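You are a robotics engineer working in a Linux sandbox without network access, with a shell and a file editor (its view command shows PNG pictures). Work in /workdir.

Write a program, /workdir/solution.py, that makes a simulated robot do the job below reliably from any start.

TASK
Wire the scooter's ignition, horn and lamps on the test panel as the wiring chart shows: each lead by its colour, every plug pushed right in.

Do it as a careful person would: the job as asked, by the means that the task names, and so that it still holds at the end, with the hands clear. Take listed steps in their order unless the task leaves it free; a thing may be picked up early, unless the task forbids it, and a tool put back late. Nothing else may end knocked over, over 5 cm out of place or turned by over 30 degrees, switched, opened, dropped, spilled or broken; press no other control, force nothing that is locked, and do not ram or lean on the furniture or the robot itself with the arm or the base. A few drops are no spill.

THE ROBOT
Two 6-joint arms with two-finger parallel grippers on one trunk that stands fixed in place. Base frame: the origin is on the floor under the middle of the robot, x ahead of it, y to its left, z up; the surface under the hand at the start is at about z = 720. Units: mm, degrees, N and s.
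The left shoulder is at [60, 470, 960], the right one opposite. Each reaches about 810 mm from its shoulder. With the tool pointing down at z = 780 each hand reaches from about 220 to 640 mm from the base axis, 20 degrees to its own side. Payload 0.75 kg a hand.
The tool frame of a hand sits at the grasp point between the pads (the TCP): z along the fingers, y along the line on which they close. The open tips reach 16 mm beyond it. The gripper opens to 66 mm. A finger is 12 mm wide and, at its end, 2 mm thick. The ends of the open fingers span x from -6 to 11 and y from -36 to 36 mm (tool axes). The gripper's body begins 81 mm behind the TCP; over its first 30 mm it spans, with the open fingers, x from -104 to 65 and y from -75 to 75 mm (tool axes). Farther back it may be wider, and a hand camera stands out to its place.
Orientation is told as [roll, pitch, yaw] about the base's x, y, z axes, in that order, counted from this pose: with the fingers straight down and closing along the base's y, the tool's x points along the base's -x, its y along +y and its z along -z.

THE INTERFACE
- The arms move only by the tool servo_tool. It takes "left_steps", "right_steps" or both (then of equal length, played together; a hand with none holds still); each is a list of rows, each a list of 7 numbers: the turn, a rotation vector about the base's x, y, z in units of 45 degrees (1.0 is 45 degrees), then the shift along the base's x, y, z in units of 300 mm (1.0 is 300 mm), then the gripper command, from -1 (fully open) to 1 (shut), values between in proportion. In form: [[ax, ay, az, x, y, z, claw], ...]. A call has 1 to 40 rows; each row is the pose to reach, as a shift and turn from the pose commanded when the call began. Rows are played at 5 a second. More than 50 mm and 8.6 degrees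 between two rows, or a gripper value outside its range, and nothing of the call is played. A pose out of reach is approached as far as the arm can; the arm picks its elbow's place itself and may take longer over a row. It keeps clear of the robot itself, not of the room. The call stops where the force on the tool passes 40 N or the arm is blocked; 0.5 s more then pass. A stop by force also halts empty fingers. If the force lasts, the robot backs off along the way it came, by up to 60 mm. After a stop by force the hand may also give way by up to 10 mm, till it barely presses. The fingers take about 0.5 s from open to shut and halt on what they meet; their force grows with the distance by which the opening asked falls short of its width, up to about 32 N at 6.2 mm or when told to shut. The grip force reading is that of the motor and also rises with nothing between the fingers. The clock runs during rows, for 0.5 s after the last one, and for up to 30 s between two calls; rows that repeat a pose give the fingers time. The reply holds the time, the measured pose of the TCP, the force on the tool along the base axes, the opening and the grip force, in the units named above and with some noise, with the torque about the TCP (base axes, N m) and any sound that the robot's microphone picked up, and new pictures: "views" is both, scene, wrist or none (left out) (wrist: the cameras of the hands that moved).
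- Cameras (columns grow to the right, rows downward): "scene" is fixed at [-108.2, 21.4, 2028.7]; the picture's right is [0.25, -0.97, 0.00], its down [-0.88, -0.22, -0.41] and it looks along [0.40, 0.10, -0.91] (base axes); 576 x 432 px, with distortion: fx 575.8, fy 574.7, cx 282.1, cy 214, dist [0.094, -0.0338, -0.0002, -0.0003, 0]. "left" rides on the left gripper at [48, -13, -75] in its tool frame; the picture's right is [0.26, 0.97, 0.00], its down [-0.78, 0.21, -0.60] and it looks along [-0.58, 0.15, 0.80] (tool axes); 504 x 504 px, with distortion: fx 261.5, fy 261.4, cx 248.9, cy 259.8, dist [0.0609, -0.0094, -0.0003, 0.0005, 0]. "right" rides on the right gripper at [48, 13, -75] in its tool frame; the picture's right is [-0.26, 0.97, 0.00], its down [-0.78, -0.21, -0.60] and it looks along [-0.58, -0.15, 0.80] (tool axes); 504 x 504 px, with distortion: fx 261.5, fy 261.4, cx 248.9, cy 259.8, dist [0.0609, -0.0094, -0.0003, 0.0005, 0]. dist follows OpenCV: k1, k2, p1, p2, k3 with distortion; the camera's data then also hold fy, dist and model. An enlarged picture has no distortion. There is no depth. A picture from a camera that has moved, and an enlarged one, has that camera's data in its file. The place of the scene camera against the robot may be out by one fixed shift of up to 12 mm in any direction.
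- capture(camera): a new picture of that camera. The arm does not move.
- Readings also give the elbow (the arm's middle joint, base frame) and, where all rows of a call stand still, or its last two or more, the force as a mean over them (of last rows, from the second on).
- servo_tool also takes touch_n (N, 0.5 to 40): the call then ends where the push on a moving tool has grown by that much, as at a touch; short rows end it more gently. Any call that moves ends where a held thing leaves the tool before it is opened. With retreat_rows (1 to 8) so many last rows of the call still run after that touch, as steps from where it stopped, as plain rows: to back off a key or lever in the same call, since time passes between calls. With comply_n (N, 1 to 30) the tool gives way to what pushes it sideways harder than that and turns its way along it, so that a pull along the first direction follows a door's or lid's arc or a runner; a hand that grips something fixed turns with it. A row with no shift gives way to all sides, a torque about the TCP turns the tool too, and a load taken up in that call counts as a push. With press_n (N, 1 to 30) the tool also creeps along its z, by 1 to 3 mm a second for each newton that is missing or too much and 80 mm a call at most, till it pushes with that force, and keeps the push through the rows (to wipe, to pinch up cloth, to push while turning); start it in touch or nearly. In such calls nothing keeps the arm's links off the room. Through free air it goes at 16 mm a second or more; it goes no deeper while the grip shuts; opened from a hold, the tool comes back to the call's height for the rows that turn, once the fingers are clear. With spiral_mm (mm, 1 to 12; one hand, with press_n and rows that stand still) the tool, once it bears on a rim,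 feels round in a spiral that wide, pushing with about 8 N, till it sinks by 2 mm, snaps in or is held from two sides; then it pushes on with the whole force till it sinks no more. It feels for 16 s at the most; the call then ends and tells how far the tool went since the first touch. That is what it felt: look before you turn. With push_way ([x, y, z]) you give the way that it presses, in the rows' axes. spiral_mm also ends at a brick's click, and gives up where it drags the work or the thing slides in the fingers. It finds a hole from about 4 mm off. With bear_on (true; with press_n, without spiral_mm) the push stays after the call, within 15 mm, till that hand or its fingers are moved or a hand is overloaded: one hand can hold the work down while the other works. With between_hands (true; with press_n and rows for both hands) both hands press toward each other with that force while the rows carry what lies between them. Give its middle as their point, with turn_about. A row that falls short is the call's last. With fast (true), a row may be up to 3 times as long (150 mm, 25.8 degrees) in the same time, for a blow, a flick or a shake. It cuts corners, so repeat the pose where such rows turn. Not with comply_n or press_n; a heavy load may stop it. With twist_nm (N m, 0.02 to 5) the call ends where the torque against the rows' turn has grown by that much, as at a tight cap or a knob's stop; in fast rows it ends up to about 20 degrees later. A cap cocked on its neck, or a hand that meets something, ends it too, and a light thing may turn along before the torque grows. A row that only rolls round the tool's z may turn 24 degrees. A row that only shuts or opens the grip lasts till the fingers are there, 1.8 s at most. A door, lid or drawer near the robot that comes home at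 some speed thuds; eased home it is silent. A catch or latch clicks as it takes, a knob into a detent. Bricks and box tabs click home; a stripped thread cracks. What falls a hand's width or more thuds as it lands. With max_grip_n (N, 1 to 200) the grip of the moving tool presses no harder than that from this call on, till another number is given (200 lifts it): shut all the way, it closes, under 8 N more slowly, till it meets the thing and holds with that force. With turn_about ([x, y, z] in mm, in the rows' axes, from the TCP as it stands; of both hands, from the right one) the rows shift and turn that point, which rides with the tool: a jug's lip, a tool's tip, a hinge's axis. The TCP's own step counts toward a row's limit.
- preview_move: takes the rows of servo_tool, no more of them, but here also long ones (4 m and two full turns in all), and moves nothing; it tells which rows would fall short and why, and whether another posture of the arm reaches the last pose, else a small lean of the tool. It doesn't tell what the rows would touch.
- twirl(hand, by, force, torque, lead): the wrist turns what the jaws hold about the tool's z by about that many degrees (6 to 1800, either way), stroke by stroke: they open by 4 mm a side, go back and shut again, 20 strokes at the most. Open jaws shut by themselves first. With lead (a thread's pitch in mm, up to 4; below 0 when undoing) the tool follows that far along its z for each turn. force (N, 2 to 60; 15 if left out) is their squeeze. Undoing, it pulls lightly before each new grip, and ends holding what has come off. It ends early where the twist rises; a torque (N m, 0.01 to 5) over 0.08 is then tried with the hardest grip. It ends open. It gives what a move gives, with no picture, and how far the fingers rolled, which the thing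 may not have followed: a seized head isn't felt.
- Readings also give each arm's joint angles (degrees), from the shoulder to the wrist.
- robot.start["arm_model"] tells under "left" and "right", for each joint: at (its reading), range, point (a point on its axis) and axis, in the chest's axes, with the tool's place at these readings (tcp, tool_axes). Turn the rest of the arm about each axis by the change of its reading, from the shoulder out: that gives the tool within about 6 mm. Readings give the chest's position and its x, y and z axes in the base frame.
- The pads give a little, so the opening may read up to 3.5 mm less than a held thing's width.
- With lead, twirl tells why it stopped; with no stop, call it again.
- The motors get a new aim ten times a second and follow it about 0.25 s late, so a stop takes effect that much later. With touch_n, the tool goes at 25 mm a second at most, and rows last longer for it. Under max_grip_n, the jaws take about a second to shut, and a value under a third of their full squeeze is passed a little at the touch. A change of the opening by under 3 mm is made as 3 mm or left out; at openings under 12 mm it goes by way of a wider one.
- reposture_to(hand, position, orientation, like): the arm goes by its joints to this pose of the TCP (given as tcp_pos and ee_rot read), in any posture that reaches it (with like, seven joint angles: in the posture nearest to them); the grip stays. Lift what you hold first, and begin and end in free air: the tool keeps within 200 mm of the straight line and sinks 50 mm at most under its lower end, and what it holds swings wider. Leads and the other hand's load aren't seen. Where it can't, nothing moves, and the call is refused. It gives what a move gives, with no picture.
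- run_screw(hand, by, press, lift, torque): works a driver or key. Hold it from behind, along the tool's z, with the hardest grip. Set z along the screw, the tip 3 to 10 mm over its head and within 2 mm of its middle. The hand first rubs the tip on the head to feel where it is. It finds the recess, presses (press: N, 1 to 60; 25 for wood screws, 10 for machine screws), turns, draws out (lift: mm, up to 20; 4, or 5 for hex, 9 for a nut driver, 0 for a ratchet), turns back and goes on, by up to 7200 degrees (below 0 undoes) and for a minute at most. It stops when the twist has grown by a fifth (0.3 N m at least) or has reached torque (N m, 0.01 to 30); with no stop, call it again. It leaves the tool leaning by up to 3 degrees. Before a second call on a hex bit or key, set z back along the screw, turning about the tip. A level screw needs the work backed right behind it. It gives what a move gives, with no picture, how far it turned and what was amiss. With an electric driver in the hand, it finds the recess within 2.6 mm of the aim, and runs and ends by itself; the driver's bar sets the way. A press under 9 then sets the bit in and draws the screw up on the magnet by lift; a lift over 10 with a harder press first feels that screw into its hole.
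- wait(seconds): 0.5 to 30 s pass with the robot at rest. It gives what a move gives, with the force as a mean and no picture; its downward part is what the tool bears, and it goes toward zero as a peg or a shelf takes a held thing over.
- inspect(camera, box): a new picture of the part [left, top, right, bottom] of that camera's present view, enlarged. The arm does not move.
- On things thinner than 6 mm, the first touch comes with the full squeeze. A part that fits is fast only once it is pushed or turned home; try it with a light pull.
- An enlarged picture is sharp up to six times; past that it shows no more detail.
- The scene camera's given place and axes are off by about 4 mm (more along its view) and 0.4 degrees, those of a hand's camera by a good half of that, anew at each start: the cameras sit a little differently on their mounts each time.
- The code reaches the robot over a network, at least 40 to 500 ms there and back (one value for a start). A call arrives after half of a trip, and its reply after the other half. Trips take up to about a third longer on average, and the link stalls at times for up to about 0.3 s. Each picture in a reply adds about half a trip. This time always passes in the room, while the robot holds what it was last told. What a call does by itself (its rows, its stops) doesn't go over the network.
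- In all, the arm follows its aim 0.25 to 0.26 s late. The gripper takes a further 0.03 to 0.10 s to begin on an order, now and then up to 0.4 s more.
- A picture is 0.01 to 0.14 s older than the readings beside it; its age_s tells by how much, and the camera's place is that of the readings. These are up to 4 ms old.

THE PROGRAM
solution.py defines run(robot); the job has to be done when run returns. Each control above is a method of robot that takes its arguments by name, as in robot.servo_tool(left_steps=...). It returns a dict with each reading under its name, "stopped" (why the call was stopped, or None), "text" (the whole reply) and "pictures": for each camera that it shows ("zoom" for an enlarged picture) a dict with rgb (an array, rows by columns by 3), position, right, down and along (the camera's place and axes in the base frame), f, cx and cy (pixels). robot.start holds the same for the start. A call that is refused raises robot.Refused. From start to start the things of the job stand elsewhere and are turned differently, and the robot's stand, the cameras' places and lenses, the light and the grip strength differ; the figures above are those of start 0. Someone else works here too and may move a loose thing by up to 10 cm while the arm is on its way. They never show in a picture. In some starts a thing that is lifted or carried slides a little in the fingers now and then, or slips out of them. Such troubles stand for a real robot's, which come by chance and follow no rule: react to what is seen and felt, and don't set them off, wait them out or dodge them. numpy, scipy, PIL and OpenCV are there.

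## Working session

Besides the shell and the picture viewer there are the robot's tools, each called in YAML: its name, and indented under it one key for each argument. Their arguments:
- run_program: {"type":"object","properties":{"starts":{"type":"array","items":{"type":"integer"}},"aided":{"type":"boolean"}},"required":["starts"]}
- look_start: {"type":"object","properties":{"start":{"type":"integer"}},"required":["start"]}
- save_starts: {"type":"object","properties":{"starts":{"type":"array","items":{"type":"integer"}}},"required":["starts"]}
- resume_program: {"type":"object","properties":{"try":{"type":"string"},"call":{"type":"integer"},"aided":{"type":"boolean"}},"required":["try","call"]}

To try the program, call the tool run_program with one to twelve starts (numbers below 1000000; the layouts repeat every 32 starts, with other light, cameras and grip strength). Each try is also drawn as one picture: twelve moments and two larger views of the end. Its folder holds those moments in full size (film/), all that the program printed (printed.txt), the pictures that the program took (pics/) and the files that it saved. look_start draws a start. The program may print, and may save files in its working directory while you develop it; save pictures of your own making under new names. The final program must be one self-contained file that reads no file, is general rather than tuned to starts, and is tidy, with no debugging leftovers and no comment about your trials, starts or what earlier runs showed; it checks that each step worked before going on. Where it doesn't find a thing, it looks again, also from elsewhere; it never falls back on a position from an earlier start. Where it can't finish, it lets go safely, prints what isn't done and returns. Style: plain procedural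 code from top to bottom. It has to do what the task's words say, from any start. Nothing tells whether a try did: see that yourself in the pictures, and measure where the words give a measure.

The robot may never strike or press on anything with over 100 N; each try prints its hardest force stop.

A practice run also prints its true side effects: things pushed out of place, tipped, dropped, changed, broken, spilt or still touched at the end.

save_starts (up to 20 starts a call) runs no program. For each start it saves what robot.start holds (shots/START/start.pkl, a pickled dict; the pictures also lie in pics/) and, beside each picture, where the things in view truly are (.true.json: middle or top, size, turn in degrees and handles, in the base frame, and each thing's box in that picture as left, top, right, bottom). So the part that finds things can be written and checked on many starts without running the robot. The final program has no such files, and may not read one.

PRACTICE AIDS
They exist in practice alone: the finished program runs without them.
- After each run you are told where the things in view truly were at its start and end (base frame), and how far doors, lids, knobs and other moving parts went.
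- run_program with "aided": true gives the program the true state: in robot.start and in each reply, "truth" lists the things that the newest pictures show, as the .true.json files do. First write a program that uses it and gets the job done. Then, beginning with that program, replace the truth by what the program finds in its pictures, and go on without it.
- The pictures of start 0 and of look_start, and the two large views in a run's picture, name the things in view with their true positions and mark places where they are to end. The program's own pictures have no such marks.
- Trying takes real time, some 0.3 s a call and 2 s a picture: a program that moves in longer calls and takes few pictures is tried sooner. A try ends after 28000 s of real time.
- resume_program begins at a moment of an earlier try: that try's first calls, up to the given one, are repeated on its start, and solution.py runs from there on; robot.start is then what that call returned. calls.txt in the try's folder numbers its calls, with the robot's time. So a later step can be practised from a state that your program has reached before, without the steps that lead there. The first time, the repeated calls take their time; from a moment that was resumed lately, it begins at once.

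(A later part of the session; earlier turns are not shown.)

```bash
cd /workdir; for s in 334 340512 700000; do echo == $s; awk '/RESULT blue SWITCH HEAD/{f=1} /RESULT purple SWITCH TAIL/{f=0} f' runs/051_start$s/printed.txt | grep -E "wave|insertion|grasp|ACROSS" | cut -c1-200; done; for d in runs/051* runs/046* runs/045*; do echo $d $(( ${d##*start} % 32 )) $(awk '/RESULT purple SWITCH TAIL/{f=1} /RESULT purple TAIL LAMP/{f=0} f' $d/printed.txt | grep -E " grasp | plug " | head -1 | cut -c1-90) $(awk '/RESULT blue SWITCH HEAD/{f=1} /RESULT purple SWITCH TAIL/{f=0} f' $d/printed.txt | grep -E " insertion " | head -1 | cut -c8-32); done; cat show.py
```

```text
== 334
 978.3 r grasp  5.07 (32, 50, 0, 0) [-69.2 -251.9 -27.9] 89.71 | -66 -245 143 q 53 24 85 0 72 -3 g 65.9
1001.2 r wave  ([-66.6 -262.9 280.0], -90.00) | -67 -263 9 q 40 30 120 83 30 52 g 12.6
1006.4 r wave  ([-142.8 -258.2 280.0], -90.00) | -64 -265 293 q 49 11 76 7 86 135 g 12.6
1008.6 r wave  ([-137.3 -243.1 209.0], -90.00) | -143 -262 294 q 58 2 88 5 82 144 g 12.6
1010.8 r wave  ([-112.7 -175.5 180.0], -90.00) | -137 -249 224 q 58 6 96 5 69 144 g 12.6
1012.9 r wave  ([-89.8 -112.5 125.0], -90.00) | -113 -182 188 q 61 21 82 5 70 146 g 12.6
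1015.1 r insertion  2.29 100 | -90 -119 135 q 62 37 65 5 69 147 g 12.6
1027.1 r ACROSS  | -66 -54 48 q 54 47 78 68 37 -101 g 12.6
1027.1 r wave  ([-66.1 -53.7 280.0], -110.00) | -66 -54 48 q 54 47 78 68 37 -101 g 12.6
1037.9 r wave  ([-142.8 -233.2 280.0], -90.00) | -73 -51 287 q 79 46 33 -49 83 143 g 12.6
1041.5 r wave  ([-137.3 -218.1 209.0], -90.00) | -143 -239 303 q 60 6 81 4 85 148 g 12.6
1043.7 r wave  ([-112.7 -150.5 180.0], -90.00) | -138 -225 224 q 60 10 91 5 71 146 g 12.6
1045.9 r wave  ([-89.8 -87.5 125.0], -90.00) | -114 -156 188 q 62 26 74 4 73 147 g 12.6
1048.0 r insertion  2.37 95 | -91 -94 136 q 63 42 55 4 74 148 g 12.6
== 340512
 787.1 r grasp  5.32 (32, 50, 0, 0) [-70.3 -252.8 -28.2] 89.76 | -68 -246 141 q 54 22 89 -1 70 1 g 65.5
 805.3 r wave  ([-68.1 -259.5 280.0], -90.00) | -68 -259 11 q 39 28 123 88 30 48 g 12.5
 809.9 r wave  ([-142.8 -258.2 280.0], -90.00) | -67 -261 289 q 50 9 80 6 84 139 g 12.5
 811.7 r wave  ([-137.3 -243.1 209.0], -90.00) | -143 -262 295 q 59 -1 91 4 81 148 g 12.5
 813.5 r wave  ([-112.7 -175.5 180.0], -90.00) | -136 -248 221 q 59 4 99 5 68 148 g 12.5
 815.4 r wave  ([-89.8 -112.5 125.0], -90.00) | -114 -179 188 q 61 19 84 5 69 149 g 12.5
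 817.2 r insertion  2.37 95 | -90 -119 131 q 62 35 70 5 66 150 g 12.5
== 700000
 791.7 r grasp  5.15 (32, 50, 0, 0) [-70.3 -252.3 -28.1] 89.90 | -66 -244 141 q 54 22 89 -1 70 1 g 66.0
 811.4 r wave  ([-68.7 -259.5 280.0], -90.00) | -69 -259 10 q 40 28 123 89 29 47 g 12.6
 815.8 r wave  ([-142.8 -258.2 280.0], -90.00) | -66 -262 288 q 49 9 80 6 84 140 g 12.6
 817.6 r wave  ([-137.3 -243.1 209.0], -90.00) | -143 -261 294 q 59 0 90 4 81 149 g 12.6
 819.4 r wave  ([-112.7 -175.5 180.0], -90.00) | -138 -248 221 q 59 4 99 4 68 149 g 12.6
 821.2 r wave  ([-89.8 -112.5 125.0], -90.00) | -113 -181 185 q 61 19 85 4 68 149 g 12.6
 822.9 r insertion  2.19 100 | -92 -117 132 q 62 35 70 4 66 151 g 12.6
runs/051_start226100 20 1133.0 r plug p155 purple 0.99 0.93 [-64.9 -210.7 -23.0] [-0.42 -0.79 -0.44] | -130 -237 1 r insertion 0.22 25 | -9
runs/051_start334 14 1122.7 r plug p155 purple 0.99 0.92 [-115.8 -162.8 -24.1] [-0.39 -0.84 -0.38] | -132 -212 r insertion 2.29 100 | -
runs/051_start340512 0 856.5 r plug p150 purple 0.99 0.80 [-76.1 -201.9 -15.9] [-0.28 -0.63 -0.72] | -133 -235 1 r insertion 2.37 95 | -9
runs/051_start384397 13 1002.0 r plug p165 purple 1.00 0.76 [-93.1 -209.9 -16.8] [-0.46 -0.55 -0.70] | -131 -236 1 r insertion 0.76 25 | -9
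runs/051_start40277 21 1204.0 r plug p161 purple 1.00 0.79 [-80.3 -214.2 -16.9] [-0.40 -0.61 -0.68] | -130 -237 1 r insertion 0.90 25 | -9
runs/051_start533042 18 858.8 r plug p152 purple 1.00 0.71 [-87.1 -212.8 -16.9] [-0.43 -0.58 -0.69] | -129 -237 1 r insertion 1.16 35 | -9
runs/051_start700000 0 876.0 r plug p153 purple 0.99 0.87 [-79.4 -202.4 -16.1] [-0.27 -0.65 -0.71] | -133 -235 1 r insertion 2.19 100 | -
runs/051_start700009 9 1030.6 r plug p149 purple 1.00 0.71 [-76.6 -215.5 -17.3] [-0.34 -0.65 -0.68] | -130 -237 1 r insertion 0.15 25 | -8
runs/051_start700013 13 1133.4 r plug p174 purple 1.00 0.72 [-96.0 -210.9 -16.7] [-0.48 -0.55 -0.69] | -129 -239 1 r insertion 0.74 25 | -9
runs/051_start700030 30 1128.5 r plug p162 purple 1.00 0.70 [-75.8 -217.7 -18.2] [-0.37 -0.66 -0.65] | -131 -239 1 r insertion 0.96 25 | -9
runs/051_start74238 30 1325.5 r plug p172 purple 0.98 0.88 [-67.6 -210.9 -22.6] [-0.45 -0.77 -0.45] | -133 -240 1 r insertion 2.35 30 | -9
runs/051_start954864 16 1067.6 r plug p159 purple 1.00 0.75 [-93.7 -210.9 -16.6] [-0.48 -0.54 -0.69] | -131 -236 1 r insertion 0.15 25 | -9
runs/046_start483 3 847.3 r plug p149 purple 1.00 0.87 [-61.2 -212.4 -23.6] [-0.29 -0.86 -0.42] | -131 -236 1 r insertion 2.07 95 | -9
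runs/046_start486 6 931.0 r plug p151 purple 0.99 0.77 [-84.5 -212.1 -16.2] [-0.41 -0.59 -0.70] | -133 -235 1 r insertion 1.76 35 | -9
runs/046_start489 9 948.6 r plug p154 purple 1.00 0.75 [-94.3 -212.0 -17.3] [-0.47 -0.56 -0.68] | -131 -238 1 r insertion 0.15 25 | -8
runs/046_start490 10 1043.5 r plug p152 purple 0.99 0.77 [-82.4 -210.4 -16.0] [-0.42 -0.56 -0.71] | -130 -235 1 r insertion 1.49 40 | -9
runs/046_start497 17 851.7 r plug p152 purple 0.99 0.72 [-100.4 -212.0 -17.0] [-0.47 -0.56 -0.68] | -133 -236 r insertion 0.08 20 | -8
runs/046_start499 19 1021.6 r plug p150 purple 0.99 0.89 [-66.0 -209.7 -23.2] [-0.41 -0.79 -0.45] | -132 -234 1 r insertion 1.38 35 | -9
runs/046_start503 23 1089.7 r plug p159 purple 0.81 0.49 [-156.8 -120.3 -29.3] [-0.47 -0.88 -0.01] | -131 -235 r insertion 2.48 95 | -1
runs/046_start504 24 811.2 r plug p148 purple 1.00 0.75 [-91.1 -211.5 -16.9] [-0.44 -0.57 -0.69] | -132 -234 1 r insertion 0.33 35 | -8
runs/046_start505 25 892.3 r plug p153 purple 1.00 0.76 [-84.1 -212.2 -16.6] [-0.39 -0.60 -0.70] | -132 -236 1 r insertion 0.75 40 | -9
runs/046_start507 27 1002.1 r plug p157 purple 1.00 0.77 [-93.9 -211.6 -17.2] [-0.48 -0.55 -0.68] | -131 -236 1 r insertion 0.02 25 | -9
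runs/046_start508 28 1045.2 r plug p159 purple 1.00 0.74 [-92.9 -211.8 -17.3] [-0.46 -0.57 -0.68] | -130 -237 1 r insertion 0.12 25 | -9
runs/046_start511 31 1051.8 r plug p159 purple 1.00 0.79 [-82.5 -212.7 -16.7] [-0.41 -0.60 -0.69] | -133 -236 1 r insertion 0.97 25 | -9
runs/045_start419 3 1218.4 r plug p168 purple 0.99 0.85 [-60.5 -211.4 -22.7] [-0.28 -0.85 -0.45] | -132 -238 1 r insertion 2.30 95 | -9
runs/045_start425 9 1150.9 r plug p173 purple 1.00 0.75 [-95.7 -212.1 -17.1] [-0.47 -0.56 -0.68] | -132 -236 1 r insertion 0.14 25 | -8
runs/045_start431 15 1067.4 r plug p151 purple 0.99 0.91 [-65.7 -210.2 -23.0] [-0.39 -0.80 -0.45] | -132 -237 1 r insertion 0.95 40 | -9
runs/045_start433 17 826.5 r plug p149 purple 1.00 0.75 [-98.8 -210.0 -16.6] [-0.47 -0.54 -0.70] | -132 -236 1 r insertion 0.08 20 | -9
runs/045_start438 22 913.5 r plug p154 purple 1.00 0.73 [-92.8 -210.3 -16.6] [-0.44 -0.56 -0.70] | -132 -235 1 r insertion 1.08 45 | -9
runs/045_start439 23 1026.0 r plug p169 purple 0.79 0.44 [-157.3 -128.4 -45.8] [-0.37 -0.92 -0.14] | -130 -233 r insertion 4.96 100 | -
runs/045_start441 25 1024.5 r plug p168 purple 1.00 0.75 [-95.4 -210.2 -16.2] [-0.44 -0.55 -0.71] | -133 -238 1 r insertion 0.79 40 | -8
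runs/045_start442 26 1264.1 r plug p158 purple 0.99 0.91 [-119.6 -174.2 -21.1] [-0.60 -0.62 -0.51] | -133 -238 r insertion 2.27 40 | -8
runs/045_start443 27 2435.4 r plug p346 purple 1.00 0.91 [-100.1 -201.2 -12.5] [-0.04 -1.00 -0.02] | -134 -235 r insertion 1.37 50 | -9
runs/045_start444 28 1556.1 r plug p233 purple 1.00 0.75 [-88.6 -213.9 -17.6] [-0.45 -0.59 -0.67] | -132 -237 1 r insertion 0.09 25 | -9
runs/045_start445 29 856.8 r plug p150 purple 1.00 0.73 [-88.2 -200.6 -16.1] [-0.39 -0.57 -0.72] | -130 -238 1 r insertion 0.34 35 | -9
runs/045_start447 31 932.6 r plug p153 purple 1.00 0.76 [-98.3 -211.1 -17.2] [-0.48 -0.55 -0.68] | -132 -235 1 r insertion 0.15 25 | -9
import sys
exec(open('/workdir/lib.py').read())
# usage: show.py rundir cols size n n n-m ...
run,cols,size=sys.argv[1],int(sys.argv[2]),int(sys.argv[3])
ims=[]; ns=[]
for a in sys.argv[4:]:
    if a[0].isdigit():
        b=a.split('-'); ns+=['p%03d'%i for i in range(int(b[0]),int(b[-1])+1)]
    else:
        import re
        ns+=[m.group(1) for m in re.finditer(r' %s (p\d\d\d)'%a, open(f'/workdir/runs/{run}/printed.txt').read())]
for n in ns:
    if not os.path.exists(f'/workdir/runs/{run}/{n}.pkl'): continue
    pic=load(run,n); im=bright(pic['rgb'])
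    if pic['plug'] is not None:
        P=pic['plug']; X,_=plug_outline(apply(inv(P),pic['T'][:3,3])); X=np.vstack([X,[[0,0,PIN_TIP]]])
        for u in pixels(pic,apply(P,X)): cv2.circle(im,tuple(np.clip(u+.5,-999,999).astype(int)),1,(255,0,255),-1)
    k=size/im.shape[1]; im=cv2.resize(im,None,fx=k,fy=k,interpolation=cv2.INTER_AREA if k<1 else cv2.INTER_CUBIC)
    cv2.putText(im,n+' '+pic['what'],(3,14),0,0.5,(0,255,255),1); ims.append(im)
sheet(ims,cols)
```

```bash
cd /workdir; wc -l core.py panel.py plug.py job.py; cat job.py
```

```text
  265 core.py
  216 panel.py
  223 plug.py
  855 job.py
 1559 total


# ---------------------------------------------------------------- the wiring chart

# Each lead and its two sockets, in the order in which they are wired.
WIRING = {'red': ('MAGNETO IGN', 'COIL IGN'),
          'yellow': ('MAGNETO LIGHT', 'SWITCH IN'),
          'white': ('COIL STOP', 'SWITCH STOP'),
          'green': ('HORN HORN', 'SWITCH HORN'),
          'blue': ('HEADLAMP HEAD', 'SWITCH HEAD'),
          'purple': ('SWITCH TAIL', 'TAIL LAMP TAIL')}

# These leads cross aslant from the far row to these sockets of the near one, so their loops could sag over sockets that are still empty.
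CROSSING = {'white': 'SWITCH STOP', 'green': 'SWITCH HORN', 'blue': 'SWITCH HEAD'}

# The free ends of these leads would be dragged to places where they are hard to take, so they are set down in front of the panel:
# at the first y, from where the cord passes beside the first socket, or at the second if the cord is seen to lie across that.
LANDINGS = {'white': (42, 65), 'green': (-30, -55), 'blue': (-30, -5), 'purple': (-245, -220)}


# ---------------------------------------------------------------- room to move

# Upright shapes: x, y, half length, half width, rounding and top.
FIXTURES = [
    (0, 0, 2000, 2000, 0, BOARD_Z), (0, 0, *PLATE_HALF, 0, PLATE_Z),
    (-4, 142, 14, 39.5, 0, 0), (-4, 42, 14, 39.5, 0, 0), (-4, -50, 14, 21.5, 0, 0), (-4, -140, 14, 21.5, 0, 0),  # socket blocks
    (-72, 35, 14, 99.5, 0, 0), (-72, -115, 14, 21.5, 0, 0),
    (58, 142, 44, 44, 44, 10), (56, 42, 17, 35, 0, 14), (80, 42, 15, 8, 0, 8), (58, -50, 36, 36, 36, 0),  # magneto, coil, horn
    (58, -140, 44, 44, 44, 24), (-70, -163, 16, 22, 0, 2), (-70, 163, 19, 24, 0, 10),  # lamps, switch
    (0, 200, 20, 5, 0, -28), (0, -200, 20, 5, 0, -28), (110, 0, 5, 20, 0, -28), (-110, 0, 5, 20, 0, -28),  # cleats
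    (265, 0, 100, 330, 0, -10), (276, 0, 100, 330, 0, 40), (289, 0, 100, 330, 0, 100), (305, 0, 100, 330, 0, 220),  # chart
    (0, 770, 2000, 200, 0, 2000), (220, -740, 300, 300, 0, 200)]  # wall, engine
TRUNK = (0, 0, TRUNK_FRONT, 600, 0, TRUNK_TOP)
OVER_LOOPS = 150  # the level that the leads' loops stay under


def lattice(xs, ys, zs):
    return np.stack(np.meshgrid(xs, ys, zs), -1).reshape(-1, 3).astype(float)


def hand_points(opening):
    """Points on the fingers, the gripper's body, the two cameras and the wrist, in the tool's frame."""
    sections = np.array([(-81, -30, 25, 2, 40), (-30, -18, 16, 2, 25), (-6, -9.3, 12.2, 1, 14), (16, -1.4, 8.9, 0, 2)])
    parts = []
    for z in (16, 11, 5, -2, -10, -20, -32, -45, -60):
        back, front, inner, outer = (np.interp(z, sections[:, 0], column) for column in sections.T[1:])
        parts.append(lattice([back, front], np.outer([-1, 1], np.array([inner, outer]) + opening / 2).ravel(), z))
    across = np.linspace(-1, 1, 5)
    return np.vstack(parts + [
        lattice([-30, 25], np.linspace(-75, 75, 13), [-81, -125]), lattice([-35, 35], [-35, 35], [-160, -200]),
        lattice([36, 48], 20 * across, -72), lattice([50, 66], 30 * across, [-81, -110]),
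        lattice([-55, -80], 25 * across, -81), lattice(-104, 25 * across, [-96, -130])])


def distance_to(shapes, points):
    s = np.reshape(shapes, (-1, 6))
    d = np.abs(points[:, None, :2] - s[:, :2]) - s[:, 2:4] + s[:, 4:5]
    flat = norm(d.clip(0), axis=2) + d.max(2).clip(None, 0) - s[:, 4]
    high = points[:, None, 2] - s[:, 5]
    return np.where((flat > 0) & (high > 0), np.hypot(flat, high), np.maximum(flat, high)).min(1, initial=1e3)


def seated_shapes(top):
    return [(*SOCKETS[socket][:2], 7, 7, 7, top) for socket in state['seated']]


def awkwardness(hand, T, points):
    """A price for a pose: it grows toward the joints' limits and toward things, and is endless beyond them."""
    panel = nudge(state['x'][:6])
    q = inverse(hand, panel @ T) - state['x'][arm_part(hand)][OFFSET]
    slack = np.minimum(q - LIMITS[0], LIMITS[1] - q)
    if slack.min() < 0:
        return np.inf
    placed, reach = apply(T, points), norm(points - FINGERTIP, axis=1)
    room = np.minimum(distance_to(FIXTURES + seated_shapes(36), placed), distance_to([TRUNK], apply(panel, placed))) - 0.04 * reach
    if room.min() < 0:
        return np.inf
    crowded = (1 - room / (1 + 0.08 * reach)).clip(0).max()
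    brushed = (1 - distance_to(seated_shapes(75), placed) / 15).clip(0, 1).max()
    return ((1 - slack / [20, 20, 20, 20, 27, 20]).clip(0) ** 2).sum() * 4 + crowded * 4 + brushed * 2


def raised(T, height):
    return frame(p=height * UP) @ T


def above(T, points, level):
    """The pose lifted, if need be, till all the points are at this level."""
    return raised(T, max(0, level - apply(T, points)[:, 2].min()))


def holding(hand):
    return state[hand]['opening'] == 0 and 9 < state[hand]['gap'] < 16


def way_up(hand, q, points, level):
    """Joint readings from q straight up till the points are at this level. The tool stays parallel unless a joint would straighten."""
    start = true_tool(hand, q)
    path = [q] + line(hand, start, above(start, points, level), 20)
    if np.any(np.min(path, 0)[[2, 4]] < np.minimum(q[[2, 4]] - 2, [32, 16])) or np.abs(np.diff(path, axis=0)).max() > 20:
        path = [bring_to(hand, q, true_tool(hand, step)[:3, 3]) for step in path]
    return path


def travel(hand, T, level=OVER_LOOPS, load=()):
    """Go to T by way of a level that the hand and its load stay above."""
    points = np.vstack([hand_points(state[hand]['opening']), *load])
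    for _ in range(3):
        up, down = (way_up(hand, q, points, level) for q in (state[hand]['q'], joints_for(hand, T)))
        first, last = up[-1], down[-1]
        start, end = (true_tool(hand, q)[:3, 3] for q in (first, last))
        n = int(max(np.abs(last - first).max() / 7, norm(end - start) / 35)) + 1
        across = []
        for s in np.arange(1, n) / n:
            q = first + (last - first) * s
            pose = frame(true_tool(hand, q)[:3, :3], start + (end - start) * s)
            across.append(bring_to(hand, q, above(pose, points, level)[:3, 3]))
        follow(hand, up[1:] + across + down[::-1], hold=1)
        if norm(tool(hand)[:3, 3] - T[:3, 3]) < 20:
            return True
        note(hand, 'SHORT', T[:3, 3])  # DEBUG
        if len(load) and not holding(hand):
            break
    return False


def right_wrist(hand):
    """If the wrist has bent through to its other side, lift the hand and bring the arm back to its usual posture."""
    robot = state['robot']
    if state['reply'][hand + '_joint angles'][5] < 0:
        note(hand, 'FLIPPED')  # DEBUG
        glide(hand, above(tool(hand), hand_points(66), 200))
        try:
            take_readings(robot.reposture_to(hand=hand, position=[310, -440 * SIDE[hand], SOCKET_HEIGHT + 260], orientation=[0, 0, 0],
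                                             like=robot.start[hand + '_joint angles']))
        except robot.Refused as reason:
            print(f'The {hand} arm stays in its posture:', reason)


def park(hand):
    right_wrist(hand)
    travel(hand, inv(nudge(state['x'][:6])) @ frame(attitude(0, 0), (310, -440 * SIDE[hand], SOCKET_HEIGHT + 260)))


def call_up(hand):
    """Make this the hand at work, with the other one out of its way."""
    if state['at work'] not in (None, hand):
        park(state['at work'])
    right_wrist(hand)
    state['at work'] = hand


def outward(hand, point):
    return heading_of(apply(nudge(state['x'][:6]), point) - state[hand]['shoulder'])


# ---------------------------------------------------------------- getting to know the arms

def viewpoint(target, R, distance):
    return frame(R, np.array(target, float) - distance * R[:, 2] - 10 * R[:, 0])


def learn_arm(hand):
    """Look at the panel from several sides, to learn where the arm, its camera and its fingers truly are."""
    call_up(hand)
    pics = []
    side = -SIDE[hand]
    for (x, y), swing, tilt, distance in [((-30, 90), 30, 0, 190), ((-30, 20), 80, 25, 90), ((-30, 40), 85, 50, 80),
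                                          ((-30, 100), -25, 0, 100), ((-10, 130), 115, -35, 90), ((-30, 40), 0, 35, 110)]:
        target = np.array([x, y * side, 0])
        options = [viewpoint(target, attitude(outward(hand, target) + side * swing * s, tilt + more), distance)
                   for s in (1, 0.75, 0.5, 0.25, 0) for more in (0, -15, 15, 30, 45)]
        T = next((T for T in options if awkwardness(hand, T, hand_points(66)) < 3), None)
        if T is not None:
            travel(hand, T, 60)
            pics.append(look(hand))
            note(hand, 'learn', pics[-1]['marks'], pic=pics[-1])  # DEBUG
            if not pics[0]['marks']:
                return False
    if sum(pic['marks'] > 0 for pic in pics) < 3:
        return False
    find_fingers(hand, pics)
    return True


# ---------------------------------------------------------------- finding plugs

LOOKOUTS = [(x, y, BOARD_Z) for y in (260, -260, 100, -100, 370, -370) for x in (-110, 50)] + [(-140, 0, BOARD_Z)]


def close_up(hand, point, half):
    """An enlarged picture of what lies within so many mm of a point."""
    arm = state[hand]
    T = tool(hand) @ tool_camera(hand)
    pic = dict(f=262, cx=252, cy=252, T=T)
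    size = np.clip(half * pic['f'] / max(apply(inv(T), point)[2], 30), 42, 250)
    corner = np.clip(pixels(pic, point) - size, 0, 504 - 2 * size)
    pic = dict(state['robot'].inspect(camera=hand, box=[int(b) for b in (*corner, *(corner + 2 * size))])['pictures']['zoom'])
    arm['q'] = inverse(hand, camera_frame(pic) @ inv(arm['mount']))
    return dict(pic, T=tool(hand) @ tool_camera(hand))


def measure_plug(hand, colour, P, doubt, sway):
    """The pose of the plug that should be near P, or None if too few of its edges are seen or it seems to stand on its tail."""
    pic = close_up(hand, P[:3, 3], 30 + 2 * doubt)
    ray = unit(P[:3, 3] - pic['T'][:3, 3])
    rough, score = match_plug(pic, colour, P, doubt * np.eye(3) + 1.5 * doubt * np.outer(ray, ray), sway)
    fits = []
    for start, rounds in ((P, 0), (rough, 0), (rough, 2), (P, 2)):
        if all(share < 0.8 for _, share in fits):
            fits.append(fit_plug(pic, start, rounds))
    if all(share < 0.67 for _, share in fits):
        fits.append(fit_plug(pic, best_fit(fit_plug(pic, start, 0) for start in lookalikes(rough, ray))[0]))
    P, share = best_fit(fits)
    note(hand, 'plug', colour, score, share, P[:3, 3], P[:3, 2], pic=pic, plug=P)  # DEBUG
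    return P if share > 0.62 and P[2, 2] < 0.8 else None


def mouth(socket):
    return np.array([*SOCKETS[socket][:2], 0.0])


def standing_plug(socket, short=0):
    return plug_frame(mouth(socket) + (BODY + short) * UP, -UP)


def sockets_of(colour):
    return [socket for socket, lead in state['seated'].items() if lead == colour]


def stands_in(P, sockets):
    return any(norm(P[:3, 3] - mouth(socket) - BODY * UP) < 16 and P[2, 2] < -0.5 for socket in sockets)


def is_plugged_in(pic, P, colour):
    """Whether what was seen at P is a plug that is known to be in a socket, be it by its line of sight alone."""
    ray = unit(P[:3, 3] - pic['T'][:3, 3])
    return stands_in(P, state['seated']) or any(norm(np.cross(mouth(seat) + BODY * UP - P[:3, 3], ray)) < 10 for seat in sockets_of(colour))


def overlook(target, turned, slant=0):
    """Bring the nearer hand's camera over a place and take a picture."""
    options = [(awkwardness(hand, T, hand_points(66)) + abs(tilt - slant) / 15 + abs(swing - turned) / 20 + (hand != state['at work']) * 2
                + SIDE[hand] * target[1] / 100, hand, T)
               for hand in SIDE for swing in range(-120, 121, 30) for tilt in (0, -15, 15, 30, 45)
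               for T in [above(viewpoint(target, attitude(outward(hand, target) + swing, tilt), 180), hand_points(66), 120)]]
    price, hand, T = min(options, key=lambda option: option[0])
    if price == np.inf:
        return None
    call_up(hand)
    travel(hand, T)
    if state[hand]['opening'] < 66:
        set_opening(hand, 66, rows=3)
    return look(hand)


def check_panel():
    """Look whether the panel is still where it was, and find it anew if it has been shifted."""
    for y in (60, -60):
        pic, known = overlook(np.array([-120, y, BOARD_Z]), 0), state['P'].copy()
        if pic is not None and pic['marks'] < 10:
            state['P'][:6, :6] += np.diag([0, 0, 3, 20, 20, 0]) ** 2
            pic = look(pic['hand'])
        if pic is not None: note(pic['hand'], 'panel', pic['marks'], state['x'][:6], pic=pic)  # DEBUG
        if pic is not None and pic['marks']:
            return
        state['P'] = known


def survey():
    """Look over the board on both sides of the panel, and note for each lead the plug that lies nearest to its first socket."""
    places = {colour: [] for colour in WIRING}
    for target in LOOKOUTS[:4]:
        pic = overlook(np.array(target, float), 0)
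        if pic is not None: note(pic['hand'], 'survey', target, pic['marks'], pic=pic)  # DEBUG
        for colour, known in places.items():
            for rough in spot_plugs(pic, colour)[:3] if pic is not None else ():
                if len(known) < 2 and all(norm(rough[:2, 3] - place[:2]) > 25 for place in known):
                    P = measure_plug(pic['hand'], colour, rough, 4, 0.3)
                    known += [] if P is None else [P[:3, 3]]
    for colour, (socket, _) in WIRING.items():
        state['last seen'][colour] = min(places[colour], key=lambda place: norm(place - mouth(socket)), default=mouth(socket))
    note('left', 'surveyed', *places.values())  # DEBUG


def find_loose_plugs(colour, socket):
    """The plugs of a colour that are not known to be in a socket; the search begins where the lead was last seen."""
    near = state['last seen'][colour]
    views = [(near, 0), (near, 60), (near, -60)] + [(place, 0) for place in sorted(LOOKOUTS, key=lambda place: norm(place - near))]
    found, wanted = [], 2 - len(sockets_of(colour))
    for n, (target, turned) in enumerate(views):
        if len(found) == wanted or (n >= 3 and any(easiest_grasp(P, socket)[0] < np.inf for P in found)):
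            break
        pic = overlook(np.array(target, float), turned)
        if pic is None:
            continue
        note(pic['hand'], 'overlook', target, pic['marks'], pic=pic)  # DEBUG
        roughs = [rough for rough in spot_plugs(pic, colour) if not is_plugged_in(pic, rough, colour)][:5]
        if socket in state['tried'] and norm(target[:2] - mouth(socket)[:2]) < 100:
            roughs.append(standing_plug(socket, 3))
        for rough in roughs:
            if len(found) < wanted and all(norm(rough[:3, 3] - other[:3, 3]) > 10 for other in found):
                P = measure_plug(pic['hand'], colour, rough, 4, 0.3)
                if P is not None and not is_plugged_in(pic, P, colour) and all(norm(P[:3, 3] - other[:3, 3]) > 10 for other in found):
                    found.append(P)
    return found


# ---------------------------------------------------------------- taking hold
< truncated lines 316-556 >
...anding), [(14, side, 316), (-2, side, 245), (-74, side, 216), (-141, side, 161)])
    wave(hand, [np.r_[tool(hand)[:2, 3], 280], *arc], -100, heading, way, lean)


def lies_across(pic, colour, socket):
    """Whether a cord of this colour is seen across the socket's mouth, where the plug would pinch it."""
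    return sample(colour_map(pic['rgb'], colour), pixels(pic, mouth(socket) + lattice(range(-5, 6), range(-7, 8), 0))).mean() > 0.1


def lay_loop(hand, socket, other):
    """Stretch the lead and bring its second plug down leaning, so that the loop falls away from the sockets that are still empty."""
    span = mouth(socket) - mouth(other)
    back = np.cross(unit(span), UP)
    stretch = min(norm(span) + 45, 170)
    top = mouth(other) + stretch * unit(span) + (20 + np.sqrt(190 ** 2 - stretch ** 2)) * UP
    places = [top + 15 * back, mouth(socket) + 20 * back + 70 * UP, mouth(socket) + 50 * UP]
    wave(hand, places, 90, plan_insertion(hand, state[hand]['plug'], socket)[1], heading_of(back), 50)


# ---------------------------------------------------------------- plugging in

FINGER_CORNER = np.array([8.9, 0.0, 16.0])
HOME = 0.7  # a plug that seems to stand higher than this is not right in


def steer(hand, point, place):
    follow(hand, [bring_to(hand, state[hand]['q'], place, point)], hold=1)


def touch_down(hand, tip, target):
    """Steer the pin down onto the socket's mouth. It aims a little short, since the arm slides outward as it presses."""
    target = target - 1.1 * zyz(outward(hand, target), 90)[:, 2]
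    trail = [apply(tool(hand), tip) - target]  # DEBUG
    for height in (6, 4, 3, 3, 3, 3):
        miss = apply(tool(hand), tip) - target
        if norm(miss[:2]) > 0.9 or miss[2] > 4.5:
            steer(hand, tip, target + height * UP)
            trail.append(apply(tool(hand), tip) - target)  # DEBUG
    for height in (-1, -3):
        steer(hand, tip, target + height * UP)
        trail.append(apply(tool(hand), tip) - target)  # DEBUG
    note(hand, 'enter', *trail[-4:])  # DEBUG


def push(hand, point, place, forces, closing, width=0.35):
    """Press a point of the tool down, harder each round, with a closing round after a snap, and ease off. Tells whether it snapped.
    The push rocks round, since a plug jams unless it stands straight; only the light rounds are used far above the place."""
    arm = state[hand]
    out = zyz(outward(hand, place), 90)[:, 2]
    aim, snaps, bias = arm['q'] + arm['slack'], state['snaps'], 0
    miss = apply(tool(hand), point) - place
    trail = ['B']  # DEBUG
    for force in (*forces, None):
        last = state['snaps'] > snaps
        if last:
            force = closing
        elif force is None or (miss[2] < 4.5 if force < 6 else miss[2] > 7):
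            continue
        q = bring_to(hand, arm['q'], place + max(miss[2] - 4, 0) * UP, point)
        sway = [min(force / 2, 6) * (np.sin(a) * out + width * np.cos(a) * np.cross(UP, out)) for a in -np.arange(7) * np.pi / 3] + [0]
        aims = [q + yielding(hand, q, point, side + bias * out - force * UP) for side in sway]
        done = play(hand, aims, aim)
        aim = aims[-1] if done else arm['q']
        miss = apply(tool(hand), point) - place
        bias = np.clip(bias - 2 * (miss @ out + 0.08 * force), -4, 4)
        trail += [force, np.array([miss @ out, miss @ np.cross(UP, out), miss[2] + place[2]]), round(arm['force'][2]), '*' * (state['snaps'] - snaps)]  # DEBUG
        if last or not done or norm(miss[:2]) > 4 or norm(arm['force']) > 34 or (miss[2] < -2.5 and state['snaps'] == snaps):
            break
    note(hand, 'pushed', *trail)  # DEBUG
    play(hand, [(aim + arm['q']) / 2, arm['q']], aim)
    arm['slack'] = np.zeros(6)
    return state['snaps'] > snaps


def shortfall(hand, socket, near=True):
    """How far the plug that stands in the socket is from being right down, or None if none is seen there.
    A lean can only be told from near by; from afar the plug is taken to stand straight."""
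    expected = standing_plug(socket, 1)
    pic = close_up(hand, expected[:3, 3], 34)
    starts = [standing_plug(socket, short) @ nudge([0, 0, roll, 0, 0, 0]) for short in (0, 3, 6, 10) for roll in (-15, 0, 15)]
    P, share = best_fit(fit_outline([pic], plug_outline, start, (2, 2, 15, 2, 2, 3), [2.2, 1.4, 0.8, 0.5]) for start in starts)
    if near:
        P, share = best_fit([(P, share), fit_plug(pic, P, 2), fit_plug(pic, expected, 2)])
    note(hand, 'plug', 'standing', 0.0, share, P[:3, 3], P[:3, 2], pic=pic, plug=P)  # DEBUG
    eye = pic['T'][:3, 3] - mouth(socket)
    ray = P[:3, 3] - mouth(socket) - eye
    centre = eye - ray * (eye[:2] @ ray[:2]) / (ray[:2] @ ray[:2])
    fitting = share > 0.52 and P[2, 2] < -0.95 and norm(centre[:2]) < 3 and norm(centre - eye - ray) < 0.06 * norm(ray)
    return centre[2] - BODY if fitting else None


def withdraw(hand):
    """Draw the fingers back along themselves, since a finger that rises under the arch of a lead catches on it."""
    poses = [tool(hand) @ frame(p=-back * UP) for back in (32, 22, 12)]
    T = next((T for T in poses if awkwardness(hand, T, hand_points(RELEASE)) < np.inf), poses[-1])
    note(hand, 'withdraw', norm(T[:3, 3] - tool(hand)[:3, 3]))  # DEBUG
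    glide(hand, T, step=12, hold=0)


def see_home(hand, colour, socket, snapped):
    """With the open fingers just behind a socket: tell whether a plug stands in it, and note how far that is from right down.
    It is pushed by its tail, where the fingers cannot slide, till it is down or has snapped in and goes no farther."""
    lowest = np.inf
    for attempt in range(5):
        short = shortfall(hand, socket)
        note(hand, 'short', short)  # DEBUG
        if short is None:
            short = 0.3 if snapped else 4
        if short < 0.1 or attempt == 4 or (short > lowest - 0.25 and (snapped or short < HOME)):
            state['seated'][socket], state['short'][socket] = colour, short
            break
        lowest = min(lowest, short)
        place = mouth(socket) + 1.5 * unit(tool(hand)[:3, 2] * [1, 1, 0]) + (2 * BODY + 1.5 + lowest) * UP
        for back in (8, 3, 0, 0):
            steer(hand, FINGER_CORNER + back * UP, place + back / 2 * UP)
        set_opening(hand, 0, rows=4)
        if state[hand]['gap'] < 3:
            let_go(hand)
            break
        forces = (12, 17, 22, 25, 27, 28, 28)
        snapped |= push(hand, FINGER_CORNER, place * [1, 1, 0] + (2 * BODY + 3) * UP, forces, 25, 0.35 if attempt == 0 else 0.8)
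        let_go(hand)
        look(hand)
    withdraw(hand)
    return socket in state['seated']


def best_way_to(socket):
    """The price, the heading and the hand of the easiest way to a plug that stands in the socket."""
    return min((*plan_insertion(hand, ideal_hold(GOOD_ANGLES[0]), socket), hand) for hand in SIDE)


def push_again(colour, socket):
    """Go with the better placed hand to a plug that may stand too high in its socket, and tell whether it is there."""
    state['seated'].pop(socket, None)
    price, heading, hand = best_way_to(socket)
    if price == np.inf:
        state['seated'][socket], state['short'][socket] = colour, state['short'].get(socket, np.inf)
        return True
    call_up(hand)
    state[hand]['opening'] = RELEASE
    T = upright(ideal_hold(GOOD_ANGLES[0]), socket, -4, heading)
    travel(hand, T @ frame(p=-35 * UP))
    look(hand)
    glide(hand, T @ frame(p=-14 * UP), step=8)
    look(hand)
    if see_home(hand, colour, socket, False):
        return True
    state['last seen'][colour] = mouth(socket)
    return False


def insert(hand, colour, socket):
    """Carry the held plug to the socket and push it in, and tell whether it stands there."""
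    arm = state[hand]
    for attempt, (along, across) in enumerate([(0, 0), (0, 0), (1.5, 0), (-1.5, 0), (0, 1.5), (0, -1.5)]):
        price, heading = plan_insertion(hand, arm['plug'], socket)
        note(hand, 'insertion', price, heading)  # DEBUG
        if price == np.inf or not carry(hand, colour, upright(arm['plug'], socket, 22, heading)):
            return False
        glide(hand, upright(arm['plug'], socket, 10, heading), step=8)
        pic = look(hand, (90, 0, 410, 320))
        note(hand, 'over', pic['marks'], pic=pic)  # DEBUG
        if not check_hold(hand, colour) or not arm['recognised']:
            return False
        if attempt == 0 and colour in LANDINGS and not sockets_of(colour) and lies_across(pic, colour, socket):
            note(hand, 'ACROSS')  # DEBUG
            hang_out(hand, colour, socket, LANDINGS[colour][1])
            continue
        if awkwardness(hand, upright(arm['plug'], socket, -15, heading), hand_points(RELEASE)) == np.inf:
            continue
        state['tried'].add(socket)
        tip = apply(arm['plug'], PIN_TIP * UP)
        touch_down(hand, tip, mouth(socket) + turn([0, 0, heading]) @ [along, across, 0])
        firm = not arm['shallow'] and bool(price < 2)
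        snapped = push(hand, tip, mouth(socket) - 11 * UP, (3, 4, 5, 9, 13) + (17, 20, 22) * firm, 17 if firm else 13)
        if snapped or (apply(tool(hand), tip)[2] < -4 and check_hold(hand, colour) and apply(tool(hand) @ arm['plug'], PIN_TIP * UP)[2] < -6):
            let_go(hand)
            if not snapped and best_way_to(socket)[0] < price - 1.5:
                withdraw(hand)
                return push_again(colour, socket)
            return see_home(hand, colour, socket, snapped)
        glide(hand, raised(tool(hand), 20), step=5)
        if not check_hold(hand, colour):
            return False
    return False


def connect(colour, socket):
    """Get a plug of this colour into the socket, and tell whether that worked."""
    for attempt in range(7):
        if attempt:
            check_panel()
        plugs = find_loose_plugs(colour, socket)
        if any(stands_in(P, [socket]) for P in plugs) and push_again(colour, socket):
            return True
        if not plugs:
            return False
        prices = [easiest_grasp(P, socket) for P in plugs]
        note('left', 'options', prices)  # DEBUG
        i = np.argmin([price + norm(P[:3, 3] - state['last seen'][colour]) / 3 for (price, _), P in zip(prices, plugs)])
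        (price, hand), other = prices[i], plugs[i - 1][:3, 3]
        state['last seen'][colour] = other
        if price == np.inf:
            return False
        if not pick(hand, colour, plugs[i], socket):
            continue
        if plan_insertion(hand, state[hand]['plug'], socket)[0] < np.inf:
            if colour in CROSSING and sockets_of(colour):
                lay_loop(hand, socket, *sockets_of(colour))
            elif colour in LANDINGS and not sockets_of(colour):
                hang_out(hand, colour, socket, LANDINGS[colour][0])
            elif prices[i - 1][0] == np.inf:
                tow(hand, colour, other)
            if holding(hand) and insert(hand, colour, socket):
                return True
        if holding(hand):
            lay_down(hand, colour, socket)
        else:
            state['last seen'][colour] = np.r_[tool(hand)[:2, 3], PLATE_Z]
    return False


def wire_lead(colour):
    """Put both plugs of a lead in. One that stands a little high may have been caught on its own cord, so it is pushed again after both."""
    for _ in range(2):
        if (all(socket in state['seated'] or connect(colour, socket) for socket in WIRING[colour])
                and all(state['short'][socket] < HOME / 2 or push_again(colour, socket) for socket in WIRING[colour])):
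            return
        check_panel()


# ---------------------------------------------------------------- checking the work

def is_empty(pic, socket):
    """Whether the socket's ring shows, which a plug would cover."""
    score = match_mark(pic, pic['rgb'].astype(np.float32).mean(2), pic['T'], state['marks'][list(SOCKETS).index(socket)], 2, 3)
    return score is not None and score.max() > 0.8


def faulty_sockets():
    """Look at every plug once more, since work on its neighbours may have drawn it out, and tell which are out or high in all views."""
    shorts = {socket: [] for socket in state['seated']}
    for turned in (0, 60, -60):
        for y in (-100, 0, 110):
            near = [socket for socket in shorts if abs(SOCKETS[socket][1] - y) < 65 and min(shorts[socket], default=np.inf) > 2]
            pic = overlook(np.array([-35, y, BODY]), turned, 15) if near else None
            if pic is not None: note(pic['hand'], 'check', y, turned, pic['marks'], pic=pic)  # DEBUG
            for socket in near if pic is not None and pic['marks'] else ():
                short = np.inf if is_empty(pic, socket) else shortfall(pic['hand'], socket, near=False)
                note(pic['hand'], 'checked', socket, short)  # DEBUG
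                shorts[socket] += [] if short is None else [short]
    note('left', 'unseen', [socket for socket in shorts if not shorts[socket]])  # DEBUG
    return {socket: min(seen) for socket, seen in shorts.items() if min(seen, default=0) > 2}


# ---------------------------------------------------------------- the job

def find_panel():
    """Find the panel and learn both arms by it. If that fails, look again from where the hands have got to, then with them moved aside."""
    for attempt in range(5):
        state['x'] = np.r_[panel_from_afar(), np.zeros(60)]
        state['P'] = np.diag(np.r_[0.1, 0.1, 2, 15, 15, 1, ARM_SPREAD, ARM_SPREAD] ** 2)
        note('left', 'afar', state['x'][:6])  # DEBUG
        if learn_arm('right') and learn_arm('left'):
            return True
        for hand in SIDE if attempt % 2 else ():
            park(hand)
    return False


def wire_panel():
    for _ in range(3):
        for colour in WIRING:
            wire_lead(colour)
        faulty = faulty_sockets()
        if not faulty and len(state['seated']) == len(SOCKETS):
            return
        state['short'].update(faulty)
        for socket in faulty:
            push_again(state['seated'][socket], socket)


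def run(robot):
    start_up(robot)
    state.update({'marks': draw_marks(), 'seated': {}, 'short': {}, 'tried': set(), 'prices': {}, 'rests': {},
                  'last seen': {}, 'at work': 'right'})
    try:
        if find_panel():
            dump('learnt')  # DEBUG
            survey()
            wire_panel()
        else:
            print('The panel was not found.')
    except robot.Refused as reason:
        print('A move was refused:', reason)
    if holding(state['at work']):
        let_go(state['at work'])
    park(state['at work'])
    for colour, sockets in WIRING.items():
        for socket in sockets:
            if socket not in state['seated']:
                print(f'Not done: there is no {colour} plug in {socket}.')
            elif state['short'][socket] > HOME:
                print(f'Not done: the {colour} plug in {socket} may not be right in.')
    scene((-20, 0, 30), 300); print(' ' * 3000)  # DEBUG
```

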